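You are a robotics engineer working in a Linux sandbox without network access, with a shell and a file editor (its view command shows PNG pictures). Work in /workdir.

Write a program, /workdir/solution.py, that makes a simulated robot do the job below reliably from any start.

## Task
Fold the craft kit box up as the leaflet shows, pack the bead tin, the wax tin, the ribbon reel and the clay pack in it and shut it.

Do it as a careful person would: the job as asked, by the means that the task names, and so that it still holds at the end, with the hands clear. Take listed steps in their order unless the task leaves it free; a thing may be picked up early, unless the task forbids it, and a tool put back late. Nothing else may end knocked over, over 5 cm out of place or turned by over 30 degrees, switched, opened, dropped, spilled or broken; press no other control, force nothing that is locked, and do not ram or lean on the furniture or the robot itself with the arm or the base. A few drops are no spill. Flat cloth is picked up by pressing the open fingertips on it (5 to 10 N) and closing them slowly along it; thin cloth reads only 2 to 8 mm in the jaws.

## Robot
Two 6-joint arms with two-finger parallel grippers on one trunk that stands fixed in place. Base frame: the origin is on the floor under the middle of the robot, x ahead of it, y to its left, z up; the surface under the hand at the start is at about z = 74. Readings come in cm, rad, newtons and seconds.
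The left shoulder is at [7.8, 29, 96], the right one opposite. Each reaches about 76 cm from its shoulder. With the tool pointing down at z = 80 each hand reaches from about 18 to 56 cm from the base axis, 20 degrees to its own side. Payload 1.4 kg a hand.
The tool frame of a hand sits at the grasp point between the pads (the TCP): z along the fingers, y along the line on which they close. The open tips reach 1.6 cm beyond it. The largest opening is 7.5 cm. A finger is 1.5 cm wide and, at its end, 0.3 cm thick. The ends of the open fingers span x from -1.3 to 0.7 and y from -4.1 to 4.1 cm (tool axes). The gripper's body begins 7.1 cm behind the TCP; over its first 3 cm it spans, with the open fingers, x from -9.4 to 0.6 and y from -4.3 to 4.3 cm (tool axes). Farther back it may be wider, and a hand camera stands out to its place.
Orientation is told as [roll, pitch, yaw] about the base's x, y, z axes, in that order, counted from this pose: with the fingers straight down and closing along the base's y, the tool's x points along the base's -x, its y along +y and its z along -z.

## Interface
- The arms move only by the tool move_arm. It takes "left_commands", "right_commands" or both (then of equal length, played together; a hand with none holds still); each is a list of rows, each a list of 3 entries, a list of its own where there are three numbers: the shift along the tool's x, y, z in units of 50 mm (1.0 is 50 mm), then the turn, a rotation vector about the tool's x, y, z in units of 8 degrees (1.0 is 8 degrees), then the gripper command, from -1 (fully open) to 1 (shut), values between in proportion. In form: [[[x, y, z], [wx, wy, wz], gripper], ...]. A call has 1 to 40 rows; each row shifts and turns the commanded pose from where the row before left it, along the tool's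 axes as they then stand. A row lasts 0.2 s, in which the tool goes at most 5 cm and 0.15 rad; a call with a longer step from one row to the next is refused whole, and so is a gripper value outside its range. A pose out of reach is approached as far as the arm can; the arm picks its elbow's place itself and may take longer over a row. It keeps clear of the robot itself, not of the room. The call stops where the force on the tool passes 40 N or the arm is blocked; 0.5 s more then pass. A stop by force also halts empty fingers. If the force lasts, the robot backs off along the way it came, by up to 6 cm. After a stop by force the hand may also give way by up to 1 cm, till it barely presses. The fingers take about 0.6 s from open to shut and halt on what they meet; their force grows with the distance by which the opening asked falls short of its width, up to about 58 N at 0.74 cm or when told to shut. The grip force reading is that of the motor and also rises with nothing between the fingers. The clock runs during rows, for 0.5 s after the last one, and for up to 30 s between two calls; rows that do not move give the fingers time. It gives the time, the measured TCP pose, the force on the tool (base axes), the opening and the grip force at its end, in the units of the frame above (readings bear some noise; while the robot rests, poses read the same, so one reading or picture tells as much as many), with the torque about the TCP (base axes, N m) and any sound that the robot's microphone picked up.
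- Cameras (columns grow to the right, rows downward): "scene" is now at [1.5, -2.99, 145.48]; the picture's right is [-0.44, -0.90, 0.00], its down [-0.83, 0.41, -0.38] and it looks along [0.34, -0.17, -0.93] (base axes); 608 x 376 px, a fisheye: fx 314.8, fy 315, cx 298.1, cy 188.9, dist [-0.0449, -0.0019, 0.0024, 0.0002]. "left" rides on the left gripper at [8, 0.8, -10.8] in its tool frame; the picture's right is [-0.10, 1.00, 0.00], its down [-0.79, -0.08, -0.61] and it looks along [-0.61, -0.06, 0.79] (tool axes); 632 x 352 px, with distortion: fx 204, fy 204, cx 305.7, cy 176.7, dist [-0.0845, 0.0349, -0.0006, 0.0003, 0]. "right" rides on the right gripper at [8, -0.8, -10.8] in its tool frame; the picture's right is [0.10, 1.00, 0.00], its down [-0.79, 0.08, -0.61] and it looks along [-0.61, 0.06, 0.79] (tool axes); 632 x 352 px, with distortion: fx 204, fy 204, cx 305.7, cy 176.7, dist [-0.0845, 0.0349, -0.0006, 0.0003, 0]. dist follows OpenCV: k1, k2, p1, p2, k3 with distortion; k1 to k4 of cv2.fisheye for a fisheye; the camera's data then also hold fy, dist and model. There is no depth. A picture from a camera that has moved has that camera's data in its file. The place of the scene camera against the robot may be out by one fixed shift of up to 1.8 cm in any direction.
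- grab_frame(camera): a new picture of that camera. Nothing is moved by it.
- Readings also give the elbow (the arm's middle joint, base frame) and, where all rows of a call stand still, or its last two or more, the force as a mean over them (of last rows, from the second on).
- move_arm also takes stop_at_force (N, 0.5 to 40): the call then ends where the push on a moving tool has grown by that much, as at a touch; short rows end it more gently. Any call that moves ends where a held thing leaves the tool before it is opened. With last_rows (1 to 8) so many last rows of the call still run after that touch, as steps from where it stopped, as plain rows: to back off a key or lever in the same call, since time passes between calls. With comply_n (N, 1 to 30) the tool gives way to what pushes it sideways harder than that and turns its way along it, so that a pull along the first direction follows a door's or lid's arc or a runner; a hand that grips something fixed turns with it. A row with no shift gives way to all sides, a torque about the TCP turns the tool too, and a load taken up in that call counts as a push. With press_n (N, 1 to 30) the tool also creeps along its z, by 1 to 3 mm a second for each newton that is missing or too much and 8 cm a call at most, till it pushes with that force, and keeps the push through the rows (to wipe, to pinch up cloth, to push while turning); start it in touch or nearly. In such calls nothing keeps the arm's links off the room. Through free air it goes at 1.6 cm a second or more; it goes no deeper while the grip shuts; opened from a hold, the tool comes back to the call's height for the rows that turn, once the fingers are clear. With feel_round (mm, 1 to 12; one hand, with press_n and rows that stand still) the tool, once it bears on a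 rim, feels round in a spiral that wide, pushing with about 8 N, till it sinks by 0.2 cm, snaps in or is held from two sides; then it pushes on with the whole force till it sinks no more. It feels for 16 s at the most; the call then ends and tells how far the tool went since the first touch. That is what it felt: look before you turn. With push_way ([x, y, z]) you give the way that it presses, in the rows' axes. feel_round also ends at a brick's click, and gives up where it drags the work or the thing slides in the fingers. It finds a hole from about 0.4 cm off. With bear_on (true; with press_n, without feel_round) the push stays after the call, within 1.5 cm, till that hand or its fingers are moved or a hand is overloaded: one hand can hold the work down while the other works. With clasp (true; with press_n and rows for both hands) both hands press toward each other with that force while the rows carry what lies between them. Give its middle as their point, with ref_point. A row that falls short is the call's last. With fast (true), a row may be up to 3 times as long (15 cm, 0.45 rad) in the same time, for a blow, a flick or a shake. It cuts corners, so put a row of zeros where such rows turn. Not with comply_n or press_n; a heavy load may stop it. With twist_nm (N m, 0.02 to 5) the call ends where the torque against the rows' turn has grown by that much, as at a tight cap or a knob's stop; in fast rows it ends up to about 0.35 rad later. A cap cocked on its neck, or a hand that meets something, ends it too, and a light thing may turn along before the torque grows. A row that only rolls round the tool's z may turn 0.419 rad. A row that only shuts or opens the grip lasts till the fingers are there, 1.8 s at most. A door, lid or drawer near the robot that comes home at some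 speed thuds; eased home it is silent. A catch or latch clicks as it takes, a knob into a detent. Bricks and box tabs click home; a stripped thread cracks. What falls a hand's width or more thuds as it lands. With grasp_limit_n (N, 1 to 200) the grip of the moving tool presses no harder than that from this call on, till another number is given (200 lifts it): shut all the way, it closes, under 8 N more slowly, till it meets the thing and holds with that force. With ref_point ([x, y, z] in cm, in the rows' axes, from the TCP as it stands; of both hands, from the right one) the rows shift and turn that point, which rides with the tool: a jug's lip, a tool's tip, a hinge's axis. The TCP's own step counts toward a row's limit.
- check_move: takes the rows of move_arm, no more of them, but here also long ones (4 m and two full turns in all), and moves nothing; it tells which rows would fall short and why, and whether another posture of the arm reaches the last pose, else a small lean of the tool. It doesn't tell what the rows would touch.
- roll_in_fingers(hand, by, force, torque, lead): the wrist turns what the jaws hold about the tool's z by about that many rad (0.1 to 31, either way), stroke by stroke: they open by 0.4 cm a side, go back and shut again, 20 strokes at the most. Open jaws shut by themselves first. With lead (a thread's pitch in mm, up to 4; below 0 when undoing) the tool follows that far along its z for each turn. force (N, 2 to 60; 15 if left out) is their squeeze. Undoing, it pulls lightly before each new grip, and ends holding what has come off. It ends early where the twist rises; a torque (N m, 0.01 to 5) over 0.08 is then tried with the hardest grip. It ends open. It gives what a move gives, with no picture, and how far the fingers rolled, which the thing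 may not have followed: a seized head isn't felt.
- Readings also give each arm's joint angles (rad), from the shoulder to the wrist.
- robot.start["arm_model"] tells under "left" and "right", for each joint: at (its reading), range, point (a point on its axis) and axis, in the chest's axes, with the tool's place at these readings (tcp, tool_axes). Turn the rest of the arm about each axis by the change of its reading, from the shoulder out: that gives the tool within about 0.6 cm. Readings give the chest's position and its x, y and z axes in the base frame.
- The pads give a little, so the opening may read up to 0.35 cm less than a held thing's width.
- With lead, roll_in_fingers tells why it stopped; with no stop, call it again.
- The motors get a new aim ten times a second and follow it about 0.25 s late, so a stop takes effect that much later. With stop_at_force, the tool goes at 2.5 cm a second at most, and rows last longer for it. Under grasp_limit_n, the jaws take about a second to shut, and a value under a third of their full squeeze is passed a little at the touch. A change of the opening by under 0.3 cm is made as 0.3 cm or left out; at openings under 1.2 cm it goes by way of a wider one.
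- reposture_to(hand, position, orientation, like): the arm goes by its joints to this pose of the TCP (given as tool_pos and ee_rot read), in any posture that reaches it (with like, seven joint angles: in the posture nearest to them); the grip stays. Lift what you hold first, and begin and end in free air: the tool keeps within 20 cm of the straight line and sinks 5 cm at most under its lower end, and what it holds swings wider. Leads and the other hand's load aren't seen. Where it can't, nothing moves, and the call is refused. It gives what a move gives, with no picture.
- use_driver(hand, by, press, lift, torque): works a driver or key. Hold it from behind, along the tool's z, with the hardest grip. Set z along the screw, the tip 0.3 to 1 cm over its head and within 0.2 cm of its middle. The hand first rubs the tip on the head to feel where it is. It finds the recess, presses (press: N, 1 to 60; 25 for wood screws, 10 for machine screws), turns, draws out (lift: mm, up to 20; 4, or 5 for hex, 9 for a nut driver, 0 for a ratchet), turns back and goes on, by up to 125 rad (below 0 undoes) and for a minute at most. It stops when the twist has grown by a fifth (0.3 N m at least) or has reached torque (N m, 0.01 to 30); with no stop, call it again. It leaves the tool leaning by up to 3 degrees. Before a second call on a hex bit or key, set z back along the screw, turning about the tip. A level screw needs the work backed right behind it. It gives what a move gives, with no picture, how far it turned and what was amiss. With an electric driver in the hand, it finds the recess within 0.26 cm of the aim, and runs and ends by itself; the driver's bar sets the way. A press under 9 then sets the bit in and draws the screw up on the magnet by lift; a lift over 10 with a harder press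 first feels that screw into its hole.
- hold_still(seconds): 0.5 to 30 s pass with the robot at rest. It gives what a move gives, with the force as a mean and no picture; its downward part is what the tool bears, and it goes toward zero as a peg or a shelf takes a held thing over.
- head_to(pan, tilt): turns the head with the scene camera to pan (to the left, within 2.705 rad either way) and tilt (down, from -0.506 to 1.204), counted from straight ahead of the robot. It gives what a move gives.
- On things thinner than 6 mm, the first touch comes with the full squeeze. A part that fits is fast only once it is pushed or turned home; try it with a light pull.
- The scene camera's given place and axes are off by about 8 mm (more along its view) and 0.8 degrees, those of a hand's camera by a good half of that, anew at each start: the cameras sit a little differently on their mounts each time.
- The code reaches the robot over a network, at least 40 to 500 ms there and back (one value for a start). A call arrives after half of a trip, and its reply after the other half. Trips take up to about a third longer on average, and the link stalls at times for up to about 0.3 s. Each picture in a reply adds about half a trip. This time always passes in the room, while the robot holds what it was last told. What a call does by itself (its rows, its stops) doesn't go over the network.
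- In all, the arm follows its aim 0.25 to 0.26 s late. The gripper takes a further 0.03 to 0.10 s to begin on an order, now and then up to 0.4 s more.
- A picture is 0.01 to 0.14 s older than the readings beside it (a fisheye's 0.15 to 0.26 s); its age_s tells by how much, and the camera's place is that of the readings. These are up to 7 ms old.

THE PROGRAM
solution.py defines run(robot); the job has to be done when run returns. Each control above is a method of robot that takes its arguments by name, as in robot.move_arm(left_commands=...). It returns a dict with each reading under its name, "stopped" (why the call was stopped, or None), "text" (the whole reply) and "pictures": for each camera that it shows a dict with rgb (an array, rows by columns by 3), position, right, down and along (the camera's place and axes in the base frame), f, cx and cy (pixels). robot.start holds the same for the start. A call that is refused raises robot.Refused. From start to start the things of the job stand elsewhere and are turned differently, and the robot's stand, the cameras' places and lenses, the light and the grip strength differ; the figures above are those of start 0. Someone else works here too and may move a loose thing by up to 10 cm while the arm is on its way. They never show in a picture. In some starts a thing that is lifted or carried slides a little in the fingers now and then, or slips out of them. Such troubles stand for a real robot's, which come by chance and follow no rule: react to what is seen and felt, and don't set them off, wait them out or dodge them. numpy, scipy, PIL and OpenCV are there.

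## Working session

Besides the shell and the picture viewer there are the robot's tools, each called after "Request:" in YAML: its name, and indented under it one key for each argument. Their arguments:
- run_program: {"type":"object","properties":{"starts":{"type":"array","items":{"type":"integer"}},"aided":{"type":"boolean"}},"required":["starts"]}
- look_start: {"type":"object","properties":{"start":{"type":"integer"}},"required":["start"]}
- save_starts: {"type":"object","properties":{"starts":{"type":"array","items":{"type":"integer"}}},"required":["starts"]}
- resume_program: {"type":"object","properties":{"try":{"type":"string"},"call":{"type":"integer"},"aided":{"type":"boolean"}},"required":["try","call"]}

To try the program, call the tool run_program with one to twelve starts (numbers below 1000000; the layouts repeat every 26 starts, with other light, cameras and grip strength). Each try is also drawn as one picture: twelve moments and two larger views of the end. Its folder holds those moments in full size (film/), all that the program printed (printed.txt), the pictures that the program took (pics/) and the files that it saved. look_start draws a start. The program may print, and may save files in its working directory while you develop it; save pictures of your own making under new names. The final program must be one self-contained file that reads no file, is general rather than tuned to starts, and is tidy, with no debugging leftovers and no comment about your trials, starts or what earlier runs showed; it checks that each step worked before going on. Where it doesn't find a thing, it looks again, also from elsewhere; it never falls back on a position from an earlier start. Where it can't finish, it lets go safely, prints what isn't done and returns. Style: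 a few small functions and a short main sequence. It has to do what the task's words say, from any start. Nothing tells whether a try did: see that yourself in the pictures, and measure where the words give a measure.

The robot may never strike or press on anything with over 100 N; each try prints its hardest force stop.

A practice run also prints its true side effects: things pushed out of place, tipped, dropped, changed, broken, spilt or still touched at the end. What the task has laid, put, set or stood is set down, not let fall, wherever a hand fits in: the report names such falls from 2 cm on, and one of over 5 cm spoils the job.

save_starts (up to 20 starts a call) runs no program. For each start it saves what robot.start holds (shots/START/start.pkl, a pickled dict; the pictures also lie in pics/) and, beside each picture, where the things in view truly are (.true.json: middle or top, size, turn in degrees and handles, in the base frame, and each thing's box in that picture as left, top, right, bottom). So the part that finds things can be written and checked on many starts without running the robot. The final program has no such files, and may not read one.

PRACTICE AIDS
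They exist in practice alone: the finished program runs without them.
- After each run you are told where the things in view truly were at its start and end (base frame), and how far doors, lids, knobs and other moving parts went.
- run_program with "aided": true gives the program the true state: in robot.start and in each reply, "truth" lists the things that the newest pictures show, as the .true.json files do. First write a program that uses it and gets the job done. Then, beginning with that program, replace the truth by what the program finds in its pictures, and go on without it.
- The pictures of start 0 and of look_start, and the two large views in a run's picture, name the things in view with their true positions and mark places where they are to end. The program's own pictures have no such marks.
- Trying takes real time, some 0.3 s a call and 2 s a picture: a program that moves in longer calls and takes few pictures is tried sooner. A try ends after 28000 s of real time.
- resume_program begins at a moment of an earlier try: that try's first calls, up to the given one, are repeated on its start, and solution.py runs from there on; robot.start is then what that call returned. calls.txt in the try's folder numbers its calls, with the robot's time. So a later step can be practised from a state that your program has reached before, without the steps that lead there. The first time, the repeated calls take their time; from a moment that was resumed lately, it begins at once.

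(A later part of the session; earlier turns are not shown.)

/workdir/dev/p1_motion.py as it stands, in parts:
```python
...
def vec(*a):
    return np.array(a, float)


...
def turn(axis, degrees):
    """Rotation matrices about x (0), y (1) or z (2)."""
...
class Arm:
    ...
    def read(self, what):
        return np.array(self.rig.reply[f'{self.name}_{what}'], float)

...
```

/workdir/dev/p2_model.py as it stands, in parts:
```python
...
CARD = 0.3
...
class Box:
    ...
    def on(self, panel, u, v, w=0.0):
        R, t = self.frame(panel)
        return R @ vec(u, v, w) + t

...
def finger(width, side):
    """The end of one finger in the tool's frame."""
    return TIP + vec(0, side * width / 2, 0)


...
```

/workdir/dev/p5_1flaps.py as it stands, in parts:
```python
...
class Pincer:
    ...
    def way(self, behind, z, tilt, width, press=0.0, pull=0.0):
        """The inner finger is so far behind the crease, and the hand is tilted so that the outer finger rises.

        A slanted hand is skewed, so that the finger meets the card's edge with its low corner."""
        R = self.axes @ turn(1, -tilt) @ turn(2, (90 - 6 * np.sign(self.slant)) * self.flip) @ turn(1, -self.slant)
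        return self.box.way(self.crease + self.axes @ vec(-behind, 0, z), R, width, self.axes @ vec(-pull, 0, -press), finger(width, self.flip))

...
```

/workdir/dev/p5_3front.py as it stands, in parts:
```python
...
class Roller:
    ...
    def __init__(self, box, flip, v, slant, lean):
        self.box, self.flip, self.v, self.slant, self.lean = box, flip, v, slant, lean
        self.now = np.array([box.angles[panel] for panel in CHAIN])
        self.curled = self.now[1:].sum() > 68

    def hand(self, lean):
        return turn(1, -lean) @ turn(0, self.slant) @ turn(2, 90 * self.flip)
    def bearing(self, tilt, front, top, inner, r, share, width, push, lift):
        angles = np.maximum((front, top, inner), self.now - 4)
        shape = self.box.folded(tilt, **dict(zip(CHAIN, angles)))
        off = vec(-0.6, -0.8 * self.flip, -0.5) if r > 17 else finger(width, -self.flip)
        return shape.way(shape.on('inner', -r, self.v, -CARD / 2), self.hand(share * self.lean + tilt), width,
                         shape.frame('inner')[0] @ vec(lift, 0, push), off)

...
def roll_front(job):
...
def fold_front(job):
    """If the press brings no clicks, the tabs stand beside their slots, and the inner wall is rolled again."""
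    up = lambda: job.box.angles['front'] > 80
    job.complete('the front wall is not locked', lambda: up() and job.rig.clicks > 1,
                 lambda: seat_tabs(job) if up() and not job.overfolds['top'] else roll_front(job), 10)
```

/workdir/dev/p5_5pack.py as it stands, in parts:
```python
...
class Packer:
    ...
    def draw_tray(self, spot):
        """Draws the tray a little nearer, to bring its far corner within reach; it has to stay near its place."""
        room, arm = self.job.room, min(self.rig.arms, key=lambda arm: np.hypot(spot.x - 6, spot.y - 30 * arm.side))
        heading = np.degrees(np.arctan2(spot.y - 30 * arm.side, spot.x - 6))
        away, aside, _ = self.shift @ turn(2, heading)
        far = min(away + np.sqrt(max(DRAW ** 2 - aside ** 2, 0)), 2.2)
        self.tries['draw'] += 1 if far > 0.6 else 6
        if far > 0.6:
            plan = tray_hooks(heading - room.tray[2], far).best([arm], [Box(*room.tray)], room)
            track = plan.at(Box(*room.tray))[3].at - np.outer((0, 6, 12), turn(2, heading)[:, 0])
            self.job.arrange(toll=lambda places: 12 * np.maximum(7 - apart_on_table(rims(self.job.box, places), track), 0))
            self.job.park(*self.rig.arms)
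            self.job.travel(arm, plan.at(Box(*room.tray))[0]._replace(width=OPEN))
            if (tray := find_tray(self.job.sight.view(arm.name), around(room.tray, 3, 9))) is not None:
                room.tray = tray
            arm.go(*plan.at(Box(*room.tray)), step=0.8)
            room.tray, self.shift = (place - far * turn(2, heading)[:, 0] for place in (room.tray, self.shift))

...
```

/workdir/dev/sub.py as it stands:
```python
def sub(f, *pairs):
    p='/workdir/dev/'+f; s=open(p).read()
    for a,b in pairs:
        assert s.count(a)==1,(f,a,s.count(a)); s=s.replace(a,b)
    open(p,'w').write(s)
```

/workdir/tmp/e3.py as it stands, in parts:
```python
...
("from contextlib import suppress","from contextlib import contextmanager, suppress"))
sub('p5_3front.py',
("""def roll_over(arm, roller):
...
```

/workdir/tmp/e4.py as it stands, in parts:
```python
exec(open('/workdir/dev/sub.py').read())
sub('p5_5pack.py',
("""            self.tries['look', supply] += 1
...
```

```bash
cd /workdir; for d in runs/06[3-9]_* runs/070_*; do [ -f $d/log.txt ] && echo "$(basename $d) $(sed -n '/== ears/,/== front/p' $d/log.txt | grep -E '^ lock|HALTED' | sed -E 's/^ lock c[0-9]+ t[0-9]+ #[0-9]+ \[[^]]*\]//; s/ +HALTED c[0-9]+ / H:/; s/ (B|L|LS|RS|lfe|rfe|lbe|rbe|lw|rw|K)-?[0-9]+//g' | tr '\n' '|')"; done | awk -F'|' 'NF>2'; ls -d runs/06[3-9]_* runs/070_* | wc -l; sed -n 1,45p dev/p2_model.py; grep -n "def finger" -A4 dev/*.py
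```

```text
063_start0  H:a hand has strayed| F52 T50 I64| T77 I102|
063_start19  H:a pose is out of rea| H:stopped in row 2 (ri| H:the box is not seen| H:the box is not seen| H:the box is not seen| H:the box is not seen| H:the box is not seen| H:the box is not seen|
063_start24  H:the front has not co| H:the front has not co| F90 T78 I101|
063_start25  F90 T70 I108| H:a hand has strayed| F90 T79 I100|
064_start17  H:a hand has strayed| F51 T44 I61| F90 T72 I107|
064_start23  H:a hand has strayed| F90 T77 I102| T85 I94|
064_start28  H:the inner wall has n| F90 T77 I102|
064_start31  H:a hand has strayed| F90 T78 I101|
064_start32  H:a hand has strayed| F90 T75 I104|
064_start33  H:the front has not co| F90 T78 I101| H:a hand has strayed|
064_start34  H:a hand has strayed| F90 T80 I99|
064_start36  F59 I2| H:the front has not co| H:a hand has strayed| F90 T81 I98|
064_start38  H:a hand has strayed| F52 T51 I56| F90 T76 I103|
064_start45  F52 T50 I62| F90 T76 I103|
065_start26  F54 T57 I55| H:a hand has strayed| F90 T80 I99|
065_start35  H:the front has not co| F80 T14 I1| H:stopped in row 1 (ri| F55 T50 I63| F90 T76 I103|
065_start41  F56 T13 I1| F90 T77 I102|
065_start42  H:stopped in row 2 (ri| F90 T78 I101|
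065_start47  H:stopped in row 2 (ri| F90 T76 I103|
065_start48  F52 T51 I62| F90 T78 I100|
066_start33  H:a hand has strayed| F90 T79 I100|
066_start42  H:a hand has strayed| F90 T78 I101|
066_start50  F52 T52 I57| F90 T74 I105|
069_start5015  F52 T45 I61| F90 T73 I106|
069_start5026  H:a hand has strayed| F14 T66 I-1| F13 T71 I0| F90 T82 I97|
069_start5027  F52 T51 I58| F52 T50 I62| F90 T76 I102|
069_start5039  H:a hand has strayed| F53 T49 I61| H:a hand has strayed| F90 T78 I101|
070_start59  H:a hand has strayed| F28 T98| F89 T84 I96|
070_start61  H:a hand has strayed| F90 T78 I101|
070_start64  F90 T74 I105| T79 I100|
070_start67  F60 T17 I2| F60| H:a hand has strayed| F60| F90 T70 I108| H:a hand has strayed| F90 T77 I102|
070_start70  H:the front has not co| F90 T78 I101|
070_start73  H:a hand has strayed| F90 T74 I105|
72


# ---------------------------------------------------------------- the box

CARD = 0.3


def across(points):
    """A panel that is the same on both sides of the blank's middle line."""
    return points + [(u, -v) for u, v in reversed(points)]


# The flat blank: u runs from the front to the lid, v to the left. Each panel: parent, point and axis of its crease, outline.
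PANELS = {
    'base': (None, None, None, across([(-7.65, 8.65), (7.65, 8.65)])),
    'front': ('base', (-7.65, 0), (0, 1), across([(-12.45, 8.75), (-7.65, 8.75)])),
    'top': ('front', (-12.45, 0), (0, 1), across([(-13.14, 8.4), (-12.45, 8.4)])),
    'inner': ('top', (-13.14, 0), (0, 1), across([(-17.7, 8.35), (-13.14, 8.35)])),
    'back': ('base', (7.65, 0), (0, -1), across([(7.65, 8.6), (12.45, 8.6)])),
    'lid': ('back', (12.45, 0), (0, -1), across([(12.45, 8.2), (26.75, 8.2)])),
    'tuck': ('lid', (26.75, 0), (0, -1), across([(26.75, 7.5), (30.8, 6.5)])),
}
for s, name in ((1, 'left'), (-1, 'right')):
    for part, parent, point, axis, outline in (
            ('side', 'base', (0, 8.65), (s, 0), [(-7.32, 8.65), (7.32, 8.65), (7.32, 13.45), (-7.32, 13.45)]),
            ('front ear', name + ' side', (-7.32, 0), (0, 1), [(-7.32, 8.9), (-7.32, 13.35), (-12.2, 13.35), (-13.15, 12.4), (-13.15, 8.9)]),
            ('back ear', name + ' side', (7.32, 0), (0, -1), [(7.32, 8.9), (7.32, 13.35), (11.8, 13.35), (12.7, 12.4), (12.7, 8.9)]),
            ('wing', 'lid', (0, 8.2), (s, 0), [(12.8, 8.2), (14.5, 10.3), (16, 11.5), (17.8, 12.1), (25.1, 12.1), (26.2, 8.2)])):
        PANELS[f'{name} {part}'] = (parent, (point[0], s * point[1]), axis, [(u, s * v) for u, v in outline])


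def edge_points():
    """Points along the edges of the flat panels, with the edge's direction and the panel's number."""
    rows = []
    for n, (_, _, _, outline) in enumerate(PANELS.values()):
        corners = np.pad(outline, ((0, 0), (0, 1)))
        for a, b in zip(corners, np.roll(corners, -1, 0)):
            count = max(int(np.linalg.norm(b - a) / 0.55), 1)
            rows += [(*(a + (b - a) * (i + 0.5) / count), *unit(b - a), n) for i in range(count)]
    rows = np.array(rows)
    return rows[:, :3], rows[:, 3:6], rows[:, 6].astype(int)


def lineage(panel):
    return [panel] + lineage(PANELS[panel][0]) if panel else []
dev/p2_model.py:125:def finger(width, side):
dev/p2_model.py-126-    """The end of one finger in the tool's frame."""
dev/p2_model.py-127-    return TIP + vec(0, side * width / 2, 0)
dev/p2_model.py-128-
dev/p2_model.py-129-
--
dev/p3_vision.py:73:def finger_ends(view, p, R):
dev/p3_vision.py-74-    """The pixels of the ends of the open fingers, where both stand out against a bright ground."""
dev/p3_vision.py-75-    found = []
dev/p3_vision.py-76-    for x, y in np.round(view.pixels(p + FINGER_ENDS @ R.T)).astype(int):
dev/p3_vision.py-77-        patch = cv2.resize(view.rgb[y - 22:y + 30, x - 24:x + 24, 0], None, fx=4, fy=4, interpolation=cv2.INTER_CUBIC)
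```

```bash
cd /workdir; cat > tmp/e1.py <<'E'
exec(open('/workdir/dev/sub.py').read())
sub('p5_3front.py',
("""        off = vec(-0.6, -0.8 * self.flip, -0.5) if r > 17 else finger(width, -self.flip)
        return shape.way(shape.on('inner', -r, self.v, -CARD / 2)""","""        off = vec(-0.6, -0.8 * self.flip, -0.5) if r > 17 else finger(width, -self.flip)
        r -= 0.5 * (r < 17 and self.escaped and inner < 20)
        return shape.way(shape.on('inner', -r, self.v, -CARD / 2)"""),
("""        self.curled = self.now[1:].sum() > 68
""","""        self.curled = self.now[1:].sum() > 68
        self.escaped = self.now[0] > 40 and not self.curled
"""),
("""    If they are curled from an earlier try, the other finger lifts the front wall.\"\"\"""",
 """    If they have escaped it before, it bears farther from their edge; if they are curled, the other finger lifts the front wall.\"\"\""""),
("else roll_front(job), 10)", "else roll_front(job), 16)"))
E
python3 tmp/e1.py; cat tmp/whole.txt; cat dev/mall.sh; cat dev/p5_1flaps.py dev/p5_2ears.py dev/p5_4back.py dev/p5_6shut.py dev/p6_main.py
```

```text
raise_flaps(job, SIDES.values(), 86); job.notes.append('|'); fold_ears(job); job.notes.append('|'); fold_front(job); job.notes.append('|'); crease_back(job); job.notes.append('|'); fold_lid_flaps(job); job.notes.append('|'); set_down(job); job.notes.append('|'); pack_supplies(job); job.notes.append('|'); shut_lid(job)
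#!/bin/bash
cd /workdir; python3 dev/mock.py "$1" $(seq 0 12) > tmp/m1.txt 2>&1 & python3 dev/mock.py "$1" $(seq 13 25) > tmp/m2.txt 2>&1; wait; cat tmp/m1.txt tmp/m2.txt


# ---------------------------------------------------------------- flaps: the sides, the lid's wings and its tuck

# The middle of each flap's crease, the heading from there to its free edge, and its length.
FLAPS = {'left side': ((0, 8.65), 90, 4.8), 'right side': ((0, -8.65), -90, 4.8),
         'left wing': ((21.3, 8.2), 90, 3.9), 'right wing': ((21.3, -8.2), -90, 3.9), 'tuck': ((26.75, 0), 0, 4.05)}
WINGS, PRESS = ('left wing', 'right wing'), 24


class Pincer:
    """Open jaws across a crease: the inner finger pins the card, the outer one works the flap."""

    def __init__(self, box, flap, shift, flip, slant):
        (u, v), heading, self.length = FLAPS[flap]
        self.box, self.flap, self.flip, self.slant, self.axes = box.folded(tilt=0), flap, flip, slant, turn(2, heading)
        self.crease = vec(u, v, 0) + shift * self.axes[:, 1]

    def way(self, behind, z, tilt, width, press=0.0, pull=0.0):
        """The inner finger is so far behind the crease, and the hand is tilted so that the outer finger rises.

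        A slanted hand is skewed, so that the finger meets the card's edge with its low corner."""
        R = self.axes @ turn(1, -tilt) @ turn(2, (90 - 6 * np.sign(self.slant)) * self.flip) @ turn(1, -self.slant)
        return self.box.way(self.crease + self.axes @ vec(-behind, 0, z), R, width, self.axes @ vec(-pull, 0, -press), finger(width, self.flip))

    def descent(self, behind, tilt, slope=None):
        """Ways down onto the card; a lid that stands up at this slope is taken down round its crease."""
        slope = 0 if 'side' in self.flap else self.box.angles['back'] if slope is None else slope
        ways = [(self.way(behind, z, tilt, OPEN), share * slope) for z, share in ((7 - slope / 12, 1), (1.3, 1), (1.3, 0.5), (1.3, 0))]
        return [way._replace(at=self.box.folded(tilt=-angle).world(self.box.local(way.at))) for way, angle in ways]

    def behind(self, arm):
        return (self.crease - self.box.local(arm.point(finger(arm.width(), self.flip)))) @ self.axes[:, 0]

    def narrowest(self, behind, tilt):
        """The tuck holds the lid shut by its spring, so it must not be folded much beyond a right angle."""
        return (self.flap == 'tuck') * ((behind - 0.7) * np.cos(np.radians(tilt)) + 4 * np.sin(np.radians(tilt)))


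def pincers(box, flap):
    options = []
    for notes in product((0, -2, 2, -4, 4)[:3 if 'wing' in flap else 5], (1, -1), range(-20, 41, 10)):
        pincer, near = Pincer(box, flap, *notes), 6.5 - FLAPS[flap][2]
        ways = [pincer.descent(near, -2)[0], pincer.way(near, 0.3, -2, OPEN, PRESS), pincer.way(near, 0.3, 40, 6, PRESS, 3),
                pincer.way(4.8, 0.3, 38, 2, PRESS)]
        options.append((abs(notes[0]) + abs(notes[2]) * 0.35, ways, notes))
    standing = [panel for panel in WALLS if 'side' not in flap and panel not in (flap, 'lid', 'back') and box.angles[panel] > 30]
    lid_down = box.folded(back=0, tilt=max(box.tilt, box.angles['back']))
    return Moves(options, standing and (lambda balls: lid_down.distance(balls[:, 1:], standing) - 0.8 * (flap == 'tuck')))


def catch(arm, pincer, angle, squeeze=16, top=40, gap=1.0, pull=4):
    """Squeezes the edge of a low flap towards its crease and tilts the hand, so that the flap comes up with it."""
    way, length, a = pincer.way, pincer.length, np.radians(angle)
    behind = min(OPEN - gap - length * np.cos(a), length + 0.3)
    arm.go(*pincer.descent(behind, -2.3), way(behind, 0.3, -2.3, OPEN, PRESS), step=1.3, grasp_limit_n=200)
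    arm.go(arm.way._replace(width=OPEN - gap - 1.6), step=9, still=3, grasp_limit_n=squeeze)
    behind, reach, ways = pincer.behind(arm), np.clip(arm.width() - length * np.cos(a), 0.5, 5), []
    for tilt in np.linspace(0, top, 5)[1:]:
        t, least = np.radians(tilt), pincer.narrowest(behind, tilt)
        width = max(reach * np.cos(t) + np.sqrt(max(length ** 2 - (length * np.sin(a) + reach * np.sin(t)) ** 2, 0)), least)
        ways.append(way(behind, 0.3, tilt, width, PRESS, pull)._replace(width=max(width - 1.2, least)))
    least = pincer.narrowest(behind, 35)
    with suppress(Slipped):
        arm.go(*ways, step=0.5)
        arm.go(way(behind, 0.3, 35, max(least, 1.8), PRESS, pull)._replace(width=least), step=0.6, still=3)
    release(arm, pincer, behind, PRESS / 2)


def overfold(arm, pincer):
    """Folds a standing flap far over, since it springs back by two fifths; a wing is laid right down."""
    way, behind, flat = pincer.way, 4.9, 'wing' in pincer.flap
    press = 20 if flat else PRESS
    astride = [*pincer.descent(3.3, 4)[:2], pincer.descent(behind, 4)[1], *pincer.descent(behind, 15)[2:]]
    arm.go(*astride, way(behind, 0.3, 16, OPEN, press), step=1.3, grasp_limit_n=200 if flat else 18)
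    if flat:
        level = way(behind, 0.3, 0, 2.5, press)
        arm.go(way(behind, 0.3, 28, 5.5, press), way(behind, 0.3, 28, 3.6, press), way(behind, 0.3, 20, 2.6, press),
               level._replace(at=level.at + level.R @ (TIP - level.off), off=TIP), way(behind, 0.3, 25, 2.6, 0.7 * press), step=0.5)
    else:
        arm.go(way(behind, 0.3, 35, 5, press), way(behind, 0.3, 35, 2.5, press)._replace(width=0), step=0.6, still=3)
    release(arm, pincer, behind, 0.7 * press)


def release(arm, pincer, behind, press):
    """Lets a flap spring back slowly; let go at once, it would swing past its rest."""
    way, width = pincer.way, max(arm.width(), 2.6)
    arm.go(way(behind, 0.3, 28, width, press), step=1.5, grasp_limit_n=200)
    arm.go(*(way(behind, 0.3, tilt, max(wider, width), press) for tilt, wider in ((28, 4.6), (22, 6), (20, OPEN))), step=0.3)
    arm.go(way(behind, 1, 20, OPEN), *pincer.descent(behind, 10, 30)[2::-1], step=2)


def raise_flap(job, flap, least):
    """Folds a flap up till it stays at this angle; the tuck's angle is only seen well from a hand near by."""
    def up():
        return job.box.angles[flap] >= least - 4 * job.overfolds[flap] and (flap != 'tuck' or job.busy())

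    def work():
        plan, = job.arrange(pincers(job.box.moved(), flap), shapes=[job.box.folded(0, back=0)] * ('side' not in flap))
        job.approach(plan)
        if up():
            return
        pincer, angle = Pincer(job.box, flap, *plan.notes), job.box.angles[flap]
        guesses = [{**rest, flap: a} for rest in job.box.rests() for a in range(0, 100, 15)]
        job.sight.expect(guesses=guesses, place=0.5, tilt=3 * ('side' not in flap), back=3 * ('side' not in flap), **{flap: 9})
        if angle < 50:
            catch(plan.arm, pincer, max(angle, 0))
        else:
            overfold(plan.arm, pincer)
            job.overfolds[flap] += 1

    job.complete(f'the {flap} is not up', up, work, 20)


def raise_flaps(job, flaps, least):
    for flap in sorted(flaps, key=lambda flap: share_out(job.rig, job.room, job.box, [pincers(job.box.moved(), flap)])[0]):
        raise_flap(job, flap, least)


def fold_lid_flaps(job):
    """The wings are checked again after the tuck, since the hand works close by them."""
    raise_flaps(job, WINGS, 90)
    raise_flap(job, 'tuck', 38)
    for wing in WINGS:
        job.park(*job.rig.arms)
        job.sight.expect(guesses=[{}, {wing: 45}, {wing: 70}], **{wing: 6})
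        raise_flap(job, wing, 88)


# ---------------------------------------------------------------- the ears

# Each ear with its side (1 left) and its end of the box (1 back).
EARS = {'left front ear': (1, -1), 'left back ear': (1, 1), 'right back ear': (-1, 1), 'right front ear': (-1, -1)}


def leant(towards, degrees):
    return Rotation.from_rotvec(np.cross(Z, towards) * np.radians(degrees)).as_matrix()


@lru_cache
def ear_sweeps(s, e):
    """The shut fingers push an ear round by its foot; pushed higher up, it would tip its wall in and jam."""
    angles = np.radians([0, 25, 50, 75, 100, 125])
    outward = np.array([(e * np.sin(a), s * np.cos(a), 0) for a in angles])
    path = [vec(e * (7.32 + 4 * np.cos(a)), s * (8.9 - 3.2 * np.sin(a)), 1.5 + 0.4 * np.sin(min(a, 1.57))) for a in angles] + 0.6 * outward
    start, blade = path[0] + 2.8 * outward[0], np.array(list(product((-0.8, 3.6), (-1.25, 1.25), [3.6])))
    spots = [(start + 6 * Z, 0, 0), (start, 0, 0), *zip(path, range(6), (0, 3, 4, 4, 4, 3)), (path[3], 3, 0), (path[2], 2, 0), (path[2] + 6 * Z, 2, 0)]
    options = []
    for leans in ((0, 0), (15, 0), (30, 0), (15, 15), (30, 15), (30, 30)):
        leaning = np.array([leant(n, lean) for n, lean in zip(outward, np.interp(angles, (0.9, 1.8), leans))])
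        for spin, (pitch, heading) in product(range(0, 360, 30), [(0, 0), *product((15, 30), range(0, 360, 60))]):
            R = leaning @ pose(pitch, yaw=spin - heading, heading=heading)
            ahead = np.maximum(-np.einsum('aij,bj,ai->ab', R, blade, outward).min(1), 0)
            if (cost := ahead @ (18, 18, 12, 3, 1, 8) + 0.1 * (sum(leans) + pitch)) < 30:
                options.append((cost, [Box(0, 0, 0).way(at, R[i], 0, -push * outward[i]) for at, i, push in spots], (spin, pitch, heading, leans)))
    return Moves(options)


@lru_cache
def ear_presses(s, e):
    """The open jaws slide along the side wall and shut the ear against it, so that it springs back to a right angle."""
    outline = np.array([(x, 0, h) for h in np.arange(0, 5, 0.25) for x in (-1, 1 + h)])
    steps = [(-4, 3.6, 6.4, 8), (-4, 3.6, 6.4, 1.7), (0, 3.6, 6.4, 1.6), (2.4, 3.3, 5.6, 1.5), (3.6, 2.4, 3.4, 1.5), (4.5, 1.5, 1.9, 1.5),
             (5, 1.35, 1.5, 1.5), (3, 3, 4.6, 1.5), (-1, 3.6, 6, 1.5), (-2, 3.6, 6, 8)]
    options = []
    for flip, pitch in product((0, 180), range(-40, 41, 10)):
        edge = outline @ pose(pitch, yaw=flip).T
        lead = (-e * edge[edge[:, 2] < 3.1, 0]).max()
        options.append((4 * lead, [Box(0, 0, 0).way(vec(e * (7.32 - along + lead), s * (8.8 - inside + width / 2), z), pose(pitch, yaw=flip), width)
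                                   for along, inside, width, z in steps], (flip, pitch)))
    return Moves(options)


def push_ear(job, ear, plan, guesses):
    ways = job.approach(plan, alone=False)
    job.sight.expect(guesses=[{ear: a} for a in guesses], place=0.4, **{ear: 9, SIDES[EARS[ear][0]]: 3})
    plan.arm.go(*ways[:7], still=2 * (ways[0].width > 0), grasp_limit_n=200)
    plan.arm.go(*ways[7:])
    job.look(plan.arm)


def ear_parts(box, ear):
    s, e = EARS[ear]
    return [ear_sweeps(s, e)] * bool(box.angles[ear] <= 45) + [ear_presses(s, e)], wall_grips(box.moved(), [-s], (-3, 0, 3), (5, 20), push=12)


def fold_ear(job, ear):
    def work():
        parts, grips = ear_parts(job.box, ear)
        hold, *plans = job.arrange(*parts, helper=grips)
        job.take(hold)
        if job.box.angles[ear] <= 45:
            push_ear(job, ear, plans[0], range(-10, 90, 15))
        if job.box.angles[ear] > 45:
            push_ear(job, ear, plans[-1], range(40, 110, 15))
            job.overfolds[ear] += 1
        else:
            job.blame()
        job.let_go(hold.arm)
        job.sight.expect(place=0.4, **{SIDES[hold.notes[0]]: 3})

    job.complete(f'the {ear} is not folded in', lambda: job.box.angles[ear] >= 84 - 4 * job.overfolds[ear], work, 9)


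def fold_ears(job):
    ears = [ear for ear in EARS if job.box.angles[ear] < 84 - 4 * job.overfolds[ear] or not job.overfolds[ear]]
    while ears:
        ears.sort(key=lambda ear: -share_out(job.rig, job.room, job.box, *ear_parts(job.box, ear))[0])
        fold_ear(job, ears.pop())


# ---------------------------------------------------------------- the back

def tip(job, courses, outcomes):
    """Pinches a side and tips the box about the crease of its back wall, while the lid stays on the table."""
    grips = wall_grips(job.box.moved(), SIDES, (-3, 0, 3), (0,), courses=courses, pitches=np.arange(-45, 61, 7.5))
    plan, = job.arrange(grips, shapes=[job.box.folded(0)])
    job.take(plan)
    box, grip = job.box, plan.arm.way._replace(at=plan.arm.point())
    job.sight.expect(guesses=outcomes, place=1.2, tilt=6, back=6)
    plan.arm.go(*(carried(grip, box, box.folded(tilt)) for tilt in plan.notes[2]))
    job.let_go(plan.arm)


def crease_back(job):
    """The back is folded to a right angle, or nearly so where the hand has no room for that."""
    courses = [(cost, (10, 20, 30, 45, top - 18, top - 8, top, top - 24, top - 48)) for cost, top in ((0, 88), (16, 80), (32, 72), (70, 64))]
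    outcomes = [dict(tilt=0, back=0), dict(tilt=0, back=28), dict(tilt=32, back=0)]
    job.complete('the back wall is not creased', lambda: job.box.tilt + job.box.angles['back'] > 15, lambda: tip(job, courses, outcomes), 4)


def set_down(job):
    job.complete('the box is not on its base', lambda: job.box.tilt < 8, lambda: tip(job, [(0, (20, 10, 0))], job.box.rests()[::-1]), 4)


# ---------------------------------------------------------------- shutting the lid

# The creases of the back and of the lid, how far from its crease the lid is pushed (beyond 14: by its edge), and how hard.
SWING = [(45, 0, 15, 0.3), (60, 1, 15, 0.5), (75, 3, 15, 0.8), (88, 6, 15, 1), (90, 18, 11.5, 1.5), (90, 32, 9, 2), (90, 45, 7, 2.5), (90, 58, 7, 3)]
HOME = [(90, 81, 11, 0), (90, 90, 11, 14)]
# The creases of the lid and of the tuck, and the pushes on them: the tuck is bent, and then goes down behind the front wall.
TUCK_IN = [(58, 42, 3, 0), (58, 52, 3, 1.5), (58, 68, 3, 3), (59, 85, 3.5, 4.5), (61, 106, 4, 5),
           (66, 108, 4, 5), (72, 108, 5, 5), (77, 106, 12, 5), (83, 106, 16, 4)]
BENDING, LOWERING = slice(-11, -6), slice(-7, -2)
# The corners of the shut fingers at their end and a little behind it.
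END, FLANK = (np.array(list(product((x, 0.7), (-y, y), [z]))) for x, y, z in ((-1.3, 0.3, 1.6), (-3.7, 0.85, -0.8)))


def swing(box):
    """The rows of SWING from where the lid stands."""
    back, lid = box.angles['back'], box.angles['lid']
    rows = [(max(row[0], back), max(row[1], min(lid, 58)), *row[2:]) for row in SWING if sum(row[:2]) > min(back + lid + 5, 140)]
    return [(back, lid, rows[0][2], 0)] + rows


def lid_push(R, shape, r, push, drag=0):
    """The flank of the shut fingers pushes the lid by its edge or its tuck, or their end pushes its face and drags it forward."""
    at, axes = shape.on('lid', 12.45 + min(r, 14.3), 0, -CARD / 2), shape.frame('lid')[0]
    corners, towards = (FLANK, vec(-1, 0, 0)) if r > 14 else (END, axes[:, 2])
    if r > 14:
        u, _, z = shape.on('tuck', 30.8, 0) - at
        at[0] += max(u + z * overhang(R), 0)
    return Box(0, 0, 0).way(at, R, 0, axes @ (drag, 0, push), corners[np.argmax(corners @ (R @ DOWN).T @ towards)])


def overhang(R):
    return 0.23 * abs(R[0, 1]) - R[0, 2] / R[2, 2]


def lid_pushes(box):
    """The drag on the lid keeps the box from sliding off under the push on the tuck."""
    rows = swing(box) + [(90, lid, 7, push, against / 2) for lid, _, push, against in TUCK_IN[:1] * 2 + TUCK_IN] + HOME
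    shapes, options = [(box.folded(back=back, lid=lid), *rest) for back, lid, *rest in rows], []
    for heading, pitch, first, last in product(range(-90, 91, 30), (-12, 0, 12, 24), (-15, 0, 15), (0, 12, 24)):
        turns = turn(1, np.interp([sum(row[:2]) for row in rows], (45, 130), (first, last))) @ pose(pitch, heading=heading)
        ways = [lid_push(R, *shape) for shape, R in zip(shapes, turns)]
        start = ways[0]._replace(at=ways[0].at + vec(2.5, 0, 0))
        cost = 60 * max(overhang(turns[0]) - 0.25, 0) + 0.15 * (abs(pitch) + abs(last - 12))
        options.append((cost, [start._replace(at=start.at + 8 * Z), start] + ways, (heading, pitch, first, last)))
    return Moves(options)


def tuck_guides(box):
    """Shut fingers keep the box from sliding while the lid swings up, and then steer the tuck in behind the front wall."""
    edges = [(box.folded(back=90, lid=lid, tuck=tuck).on('tuck', 30.8, 0, -CARD / 2), push) for lid, tuck, _, push in TUCK_IN]
    aside = (-12, edges[0][0][2] - 3, 22, 0)
    steps = [(-11, 11, 22, 0), (-10, 3.6, 35, 0)] + [(-8.2, 3.6, 35, 0)] * len(swing(box)) + [(-12, 4, 35, 0), aside]
    steps += [(min(u - 0.3, -5.7), max(z - 3, 5.2 if u > -6.3 else 6.5), 22, push) for (u, _, z), push in edges] + [aside] * len(HOME)
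    return Moves([(abs(slant) / 5, [box.way(vec(u, 0, z), turn(1, -lean) @ turn(0, slant) @ turn(2, 90 * flip), 0, (push, 0, 0))
                                    for u, z, lean, push in steps], (flip, slant)) for flip, slant in product((1, -1), range(-30, 31, 10))], abreast=True)


def swing_up(job, guide, push):
    """Swings the lid up till it is seen to stand as it should; gives how much higher than planned that takes the hand."""
    guide.arm.go(*job.approach(guide)[1:3], grasp_limit_n=200)
    *ways, last = job.approach(push, alone=False)[1:BENDING.start]
    push.arm.go(*ways)
    rise = sag = 0
    for _ in range(4):
        rise += 0.18 * np.clip(sag, -6, 6)
        push.arm.go(raised(last, rise))
        job.sight.expect(job.box.folded(back=90, lid=58), place=0.6, back=3, lid=4, tuck=8)
        job.look(guide.arm, push.arm)
        if abs(sag := job.box.angles['back'] + job.box.angles['lid'] - 146) < 3.5:
            break
    return rise


def tuck_in(job, guide, push, rise):
    """The tuck is in when the lid goes down; if it stays high, the tuck stands on the wall and is bent again."""
    guiding, pushing, part, start = guide.at(job.box), push.at(job.box), BENDING, job.box
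    pushing[:LOWERING.start + 2] = [raised(way, rise) for way in pushing[:LOWERING.start + 2]]
    guide.arm.go(*guiding[part.start - 2:part.start])
    for _ in range(3):
        job.rig.play({guide.arm: guiding[part], push.arm: pushing[part]}, step=0.7)
        job.sight.expect(job.box.folded(back=90, lid=61, tuck=102), place=0.7, lid=4, tuck=8)
        job.look(guide.arm, push.arm)
        if np.linalg.norm(job.box.origin - start.origin) > 2.5:
            break
        guiding, part = guide.at(job.box), slice(LOWERING.start, LOWERING.start + 1)
        more = 1.5 * np.clip((guiding[part][0].at - guide.arm.point()) @ job.box.R[:, 0], 0, 1.5) * job.box.R[:, 0]
        job.rig.play({guide.arm: [way._replace(force=way.force + more) for way in guiding[LOWERING]], push.arm: pushing[LOWERING]}, step=0.7)
        if push.arm.miss()[2] > 1.8:
            raise Halted('the hand has slid off the lid')
        if push.arm.miss()[2] > -0.6:
            return
    job.rig.play({guide.arm: [guiding[BENDING.start - 1]], push.arm: [raised(pushing[BENDING.start], 1.5)]})
    raise Halted('the tuck does not go in')


def press_home(job, guide, push):
    """The lid is let go between two presses, in case the tuck has caught on a supply."""
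    free = guide.arm.way._replace(force=np.zeros(3))
    job.rig.play({guide.arm: [free], push.arm: [push.arm.way._replace(force=-16 * Z)]})
    guide.arm.go(guide.at(job.box)[-1])
    push.arm.go(lifted(push.arm.way, 0), lifted(push.arm.way, 6.8))
    job.sight.expect(job.box.folded(back=88, lid=86, tuck=90), place=1, back=2, lid=4, tuck=4)
    job.look(guide.arm, push.arm)
    push.arm.go(*push.at(job.box)[-len(HOME):], still=3)
    push.arm.go(lifted(push.arm.way, 0), lifted(push.arm.way, 14))


def close_lid(job):
    """The box is given room behind it, since it slides that way under the push on the tuck."""
    shape = job.box.moved()
    plans = job.arrange(lid_pushes(shape), helper=tuck_guides(shape), shapes=[shape.folded(back=0, lid=90, tuck=0)])
    try:
        tuck_in(job, *plans, swing_up(job, *plans))
        press_home(job, *plans)
    finally:
        job.sight.expect(guesses=[dict(back=55, lid=50, tuck=60), dict(back=90, lid=75, tuck=100), dict(back=87, lid=91, tuck=88)],
                         place=0.8, back=3, lid=6, tuck=6)


def shut_lid(job):
    def press_lid():
        job.overfolds['lid'] += 1
        press(job, presses(-4.5).best(job.rig.arms, [job.box], job.room), lid=4, tuck=4)

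    angle = lambda: job.box.angles['back'] + job.box.angles['lid']
    job.complete('the lid is not shut', lambda: angle() > (176.5 if job.overfolds['lid'] else 178),
                 lambda: press_lid() if angle() > 167 else close_lid(job), 7)
    job.park(*job.rig.arms)


def run(robot):
    job = Job(robot)
    try:
        job.survey()
        raise_flaps(job, SIDES.values(), 86)
        fold_ears(job)
        fold_front(job)
        crease_back(job)
        fold_lid_flaps(job)
        set_down(job)
        pack_supplies(job)
        shut_lid(job)
    except (Failed, Halted) as trouble:
        print(f'The job is not done: {trouble}; the steps after that were left out.')
        if job.room:
            job.withdraw()
```

```bash
cd /workdir; for s in "1 3 6" "14 15 20 21"; do (SEED=1 python3 dev/mock.py "$(cat tmp/whole.txt)" $s > "tmp/far_${s// /_}.txt" 2>&1 &) ; done; sleep 200; cat tmp/far_*.txt | sed -E 's/^([0-9]+ \([^)]*\)).*(( [^ ]+){30}) \|/\1 ...\2 |/' | cut -c1-700
```

```text
14 (34,7,69) ... | r2+l14+l4 >l0(40,24,48) l2+r8+r4 >l2(55,24,-12) r6+l25+l4 >l2(43,14,46) >r6(34,0,114) r3+l8+l4 | l4+r4 r0 | >l0(34,12,124) >l0(34,9,114) l11 | >l0(31,12,53) l8 l8 >l2(28,30,-4) l0 l0 >l16(34,6,56) l2 >l0(31,12,49) l7 >l8(28,30,-2) l0 | | >l5(34,24,26) l0 w:l5/30 hi7/46^9 l0 b:l6/30 hi8/42^9 >l0(34,9,46) r14 c:r17/45 hi16/28^11 DRAW >l0(31,24,37)  DRAW  >l0(34,21,25) l11 r:l16/45 hi23/38^11 | >l2(34,0,65) r6+l0 | c315 t999 p165 cpu45/7 slack(0.0, 'work') room(-2.5, 'work', 27, array([19., 26., 83.]))
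15 (39,17,29) ... l2 | r0+l11+l4 >l0(31,15,7) >l0(34,21,-13) l0+r17+r20 >l0(46,24,35) l0+r8+r4 >l0(52,15,4) r6+l19+l4 | l13+r5 l0 | >l2(40,9,64) l15 | >l0(46,6,124) l4 l4 >l2(55,12,135) l2 l2 >l2(34,3,66) l2 >l0(28,18,6) l2 >l2(28,24,7) l5 | | >l2(34,18,26) l0 b:l13/30 hi6/39^9 r5 w:r5/30 hi6/29^9 l4 r:l7/38 hi7/41^9 DRAW  DRAW  r53 c:r27/45 hi21/38^9 NUDGE c:l34/0 | >r4(37,9,88) r0+l2 | c306 t931 p153 cpu39/5 slack(0.0, 'lay')
20 (39,16,59) ... l4 l4 | >l0(46,27,39) l0+r8+r4 >l0(40,6,58) r2+l6+l3 >l0(37,0,110) l0+r16+r3 r2+l8+l4 | l4+r4 r0 | >l0(43,6,89) l13 | >l0(40,0,109) l4 l4 >l0(40,0,89) l28 >l0(43,9,107) l12 >l0(43,6,68) l2 >l2(28,21,-1) l2 l5 | | >l2(34,21,32) l1 b:l7/38 hi7/38^9 l2 r:l13/30 hi6/36^9 r8 w:r33/45 hi16/32^9 DRAW >l0(34,24,31)  DRAW >l0(37,27,30)  DRAW >l0(37,15,40) >l0(40,21,58) l11 c:l56/45 hi22/35^13 NUDGE c:l34/10 | >l0(37,0,77) r2+l0 | c321 t1004 p162 cpu35/4 slack(0.0, 'slide') room(-3.76, 'work', 15, array([24., 38., 77.]))
21 (42,20,38) ... l18 | >l0(31,27,-15) l4 l4 l2 l2 >l2(34,6,53) l2 >l2(28,27,2) l0 l0 | | >l2(34,15,32) r4 c:r7/38 hi6/34^9 l0 w:l5/30 hi14/28^11 l0 b:l5/30 hi9/40^9 r8 r:r9/38 hi9/34^9 | >l0(37,9,81) r0+l0 | c280 t863 p144 cpu42/10 slack(0.0, 'work')
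1 (33,11,43) ... >l0(31,24,17) l15 >l4(28,21,-1) l0 >l2(28,18,7) l4 >l2(34,6,59) l2 >l3(28,18,0) l4 >l8(28,21,-5) l6 | | >l0(34,15,32) r5 b:r5/30 hi7/30^9 l0 r:l5/30 hi8/35^9 r5 c:r13/45 hi5/37^9 r18 w:r29/45 hi8/41^9 | >r2(34,0,81) r2+l0 | c297 t904 p157 cpu33/5 slack(0.0, 'slide')
3 (29,14,48) ... | >l0(52,18,128) l2 l2 l4 l4 >l0(52,9,101) l2 >l0(49,9,122) l1 l4 | | >l0(40,9,122) r2 r:r2/20 hi6/35^9 r5 b:r7/38 hi11/25^9 r14 c:r21/30 hi8/36^9 NUDGE c:l11/10 r17 w:r11/45 hi5/27^9 | r3+l0 | c290 t876 p144 cpu32/4
6 (33,18,53) ... l2 l2 | >l0(34,15,32) r2+l7+l4 >l0(40,27,43) l0+r8+r4 >l0(49,27,3) r6+l16+l16 >r28(37,9,102) r0+l12+l4 | l4+r4 l0 | >l0(37,6,92) l14 | >l0(31,12,62) l4 l4 >l0(31,30,3) l2 l2 >l0(31,18,67) l2 l3 >l0(31,30,4) l2 | | >l0(34,30,23) l0 b:l5/30 hi8/39^9 l5 w:l14/45 hi10/39^9 l7 r:l7/38 hi7/41^9 DRAW  >l0(37,15,34) r11 c:r29/45 hi14/31^9 | >r3(37,6,84) r0+l0 | c293 t901 p154 cpu42/8 slack(0.0, 'slide')
```

```bash
cd /workdir; cat > tmp/e1.py <<'E'
exec(open('/workdir/dev/sub.py').read())
sub('p5_5pack.py', ("np.outer((0, 6, 12), turn(2, heading)[:, 0])", "np.outer((0, 7, 14), turn(2, heading)[:, 0])"), ("12 * np.maximum(7 - apart", "15 * np.maximum(6 - apart"))
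sub('p6_main.py', ("except (Failed, Halted) as trouble", "except (Failed, Halted, robot.Refused) as trouble"))
E
python3 tmp/e1.py; cat dev/mk.sh; cat dev/x3.py; bash dev/mk.sh x3.py runs/070_start66/cp_down.pkl runs/070_start72/cp_down.pkl runs/070_start67/cp_down.pkl runs/070_start67/cp_ears.pkl
```

```text
#!/bin/bash
# mk.sh exp.py [checkpoint.pkl ...]
cd /workdir/dev; cat p[0-5]_*.py truth.py devlib.py > ../solution.py; x=$1; shift; cd /workdir
python3 - "$@" >> solution.py <<'PY'
import sys, base64, pickle, os
cps = {}
for f in sys.argv[1:]:
    d = open(f, 'rb').read(); n = pickle.loads(d)['n']; run = os.path.dirname(f)
    t = [float(l.split()[1]) for l in open(run + '/calls.txt') if l.split()[0] == str(n)][0]
    cps[t] = base64.b64encode(d).decode(); print('resume', os.path.basename(run), n, t, file=sys.stderr)
print('CP=%r' % (cps or None))
PY
cat dev/$x >> solution.py; python3 -m py_compile solution.py
import sys
for n in ('catch', 'overfold', 'lock', 'tip', 'seat_tabs'): traced(n)
_rf, _ti = raise_front, tuck_in
def raise_front(job, *a): _rf(job, *a); say(' raised c%d' % G.n, '#%d' % (len(SHOTS) - 1), fmt((job.box.x, job.box.y, job.box.yaw)), fmt([job.box.angles[k] for k in CHAIN], 0), state())
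def tuck_in(job, *a): say(' swung c%d' % G.n, state()); _ti(job, *a); say(' tucked c%d' % G.n, '#%d' % (len(SHOTS) - 1), fmt((job.box.x, job.box.y, job.box.yaw)), state())
_pe = push_ear
def push_ear(job, ear, plan, guesses):
    t = ' %s %s' % (SHORT[ear], 'press' if plan.ways[0].width else 'sweep'); G.tag = None
    ap = job.approach
    def approach(*a, **k):
        w = ap(*a, **k); G.tag = t; return w
    job.approach = approach
    try: _pe(job, ear, plan, guesses)
    finally: del job.approach
def item(name):
    t = T.get(name)
    return '' if not t else 'true %s y%d' % (fmt(t['centre']), t.get('yaw', 0) % 180)
_sg = Packer.sighted
def local(name): return fmt(true_box(T).local(vec(*T[name]['centre']))) if name in T else ''
def sg(s, view, supply, span):
    was = supply in s.packed; ok = _sg(s, view, supply, span); b = s.spot(supply); t = T.get(supply.name)
    if view not in G.pics: G.pics.append(view); cv2.imwrite('seek%03d%s.jpg' % (G.n, view.camera[0]), view.picture['rgb'][..., ::-1]); SHOTS.append(dict(seek=G.n, view=(view.camera, view.picture, view.pivots, view.turns, view.balls), errors=s.job.sight.errors, T=dict(T), tray=s.job.room.tray, box=raw(s.job.box)))
    if supply in s.packed:
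        p = s.packed[supply]; key = local(supply.name); old = G.lies.get(supply.name)
        if span == 0: say('   close', ok, fmt((p.x, p.y))); G.lies.pop(supply.name, None)
        elif view.camera == 'scene' and (old is None or not ok or np.hypot(p.x - old[0], p.y - old[1]) > 0.6): say('   lies', supply.name[:4], ok, fmt((p.x, p.y)), key); G.lies[supply.name] = p.x, p.y
    elif not ok or t and np.hypot(b.x - t['centre'][0], b.y - t['centre'][1]) > 2.2: say('   sighted', G.n, view.camera, supply.name, span, ok, fmt((b.x, b.y, b.yaw)), item(supply.name))
    return ok
G.lies = {}
Packer.sighted = sg
_pu, _ld, _dt, _nu, _de = Packer.pick_up, Packer.lay_down, Packer.draw_tray, Packer.nudge, Arm.descend
def de(s, goal):
    r = _de(s, goal); G.desc = 'dz%.1f F%.0f' % (r, s.read('ft_force')[2]); return r
Arm.descend = de
def pu(s, supply, plan):
    r = G.desc = None
    try: r = _pu(s, supply, plan); return r
    finally: say(' pick c%d' % G.n, supply.name, '%s%.0f' % (plan.arm.name[0], plan.cost), fmt(plan.notes), bool(r), 'w%.1f' % plan.arm.width(), G.desc)
def ld(s, supply, plan, *a):
    R = plan.ways[2].R
    try: _ld(s, supply, plan, *a)
    finally: say(' lay c%d' % G.n, supply.name, '%s%.0f' % (plan.arm.name[0], plan.cost), fmt(plan.notes[:2], 2), 'h%.0f' % np.degrees(np.arctan2(-R[1, 0], -R[0, 0])), supply in s.packed, G.desc)
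def nu(s, supply): say(' NUDGE c%d' % G.n, supply.name); _nu(s, supply)
Packer.nudge = nu
def dt(s, spot): a = s.shift; _dt(s, spot); say(' draw c%d' % G.n, s.job.room.tray, s.shift, item('supplies tray'))
Packer.pick_up, Packer.lay_down, Packer.draw_tray = pu, ld, dt
def pack_all(job):
    pack_supplies(job)
    if 'craft kit box' in T:
        for arm in job.rig.arms: job.park(arm)
        job.rig.picture('scene'); b = true_box(T); say('   items', *[fmt(b.local(vec(*T[x.name]['centre']))) for x in SUPPLIES if x.name in T])
def shut(job):
    cp = job.complete
    def complete(what, done, work, tries):
        def w(): work(); G.tag = ' shut'
        def d(): r = done(); say('   seen %.1f+%.1f' % (job.box.angles['back'], job.box.angles['lid'])); return r
        cp(what, d, w, tries)
    job.complete = complete; shut_lid(job)
STEPS = dict(sides=lambda job: raise_flaps(job, SIDES.values(), 86), ears=fold_ears, front=fold_front, back=crease_back,
             tuck=fold_lid_flaps, down=set_down, pack=pack_all, shut=shut)
@guarded
def run(robot):
    job = begin(robot, CP); names = list(STEPS)
    for n in names[names.index(G.stage) + 1 if CP else 0:]: STEPS[n](job); checkpoint(job, n)resume 070_start66 468 1001.2
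resume 070_start72 404 895.1
resume 070_start67 777 1608.0
resume 070_start67 245 551.5
```

```bash
cd /workdir; bash dev/mk.sh x3.py; mkdir -p dev/bak071; cp dev/p[1-6]_*.py dev/bak071/
```

```text
(no output)
```

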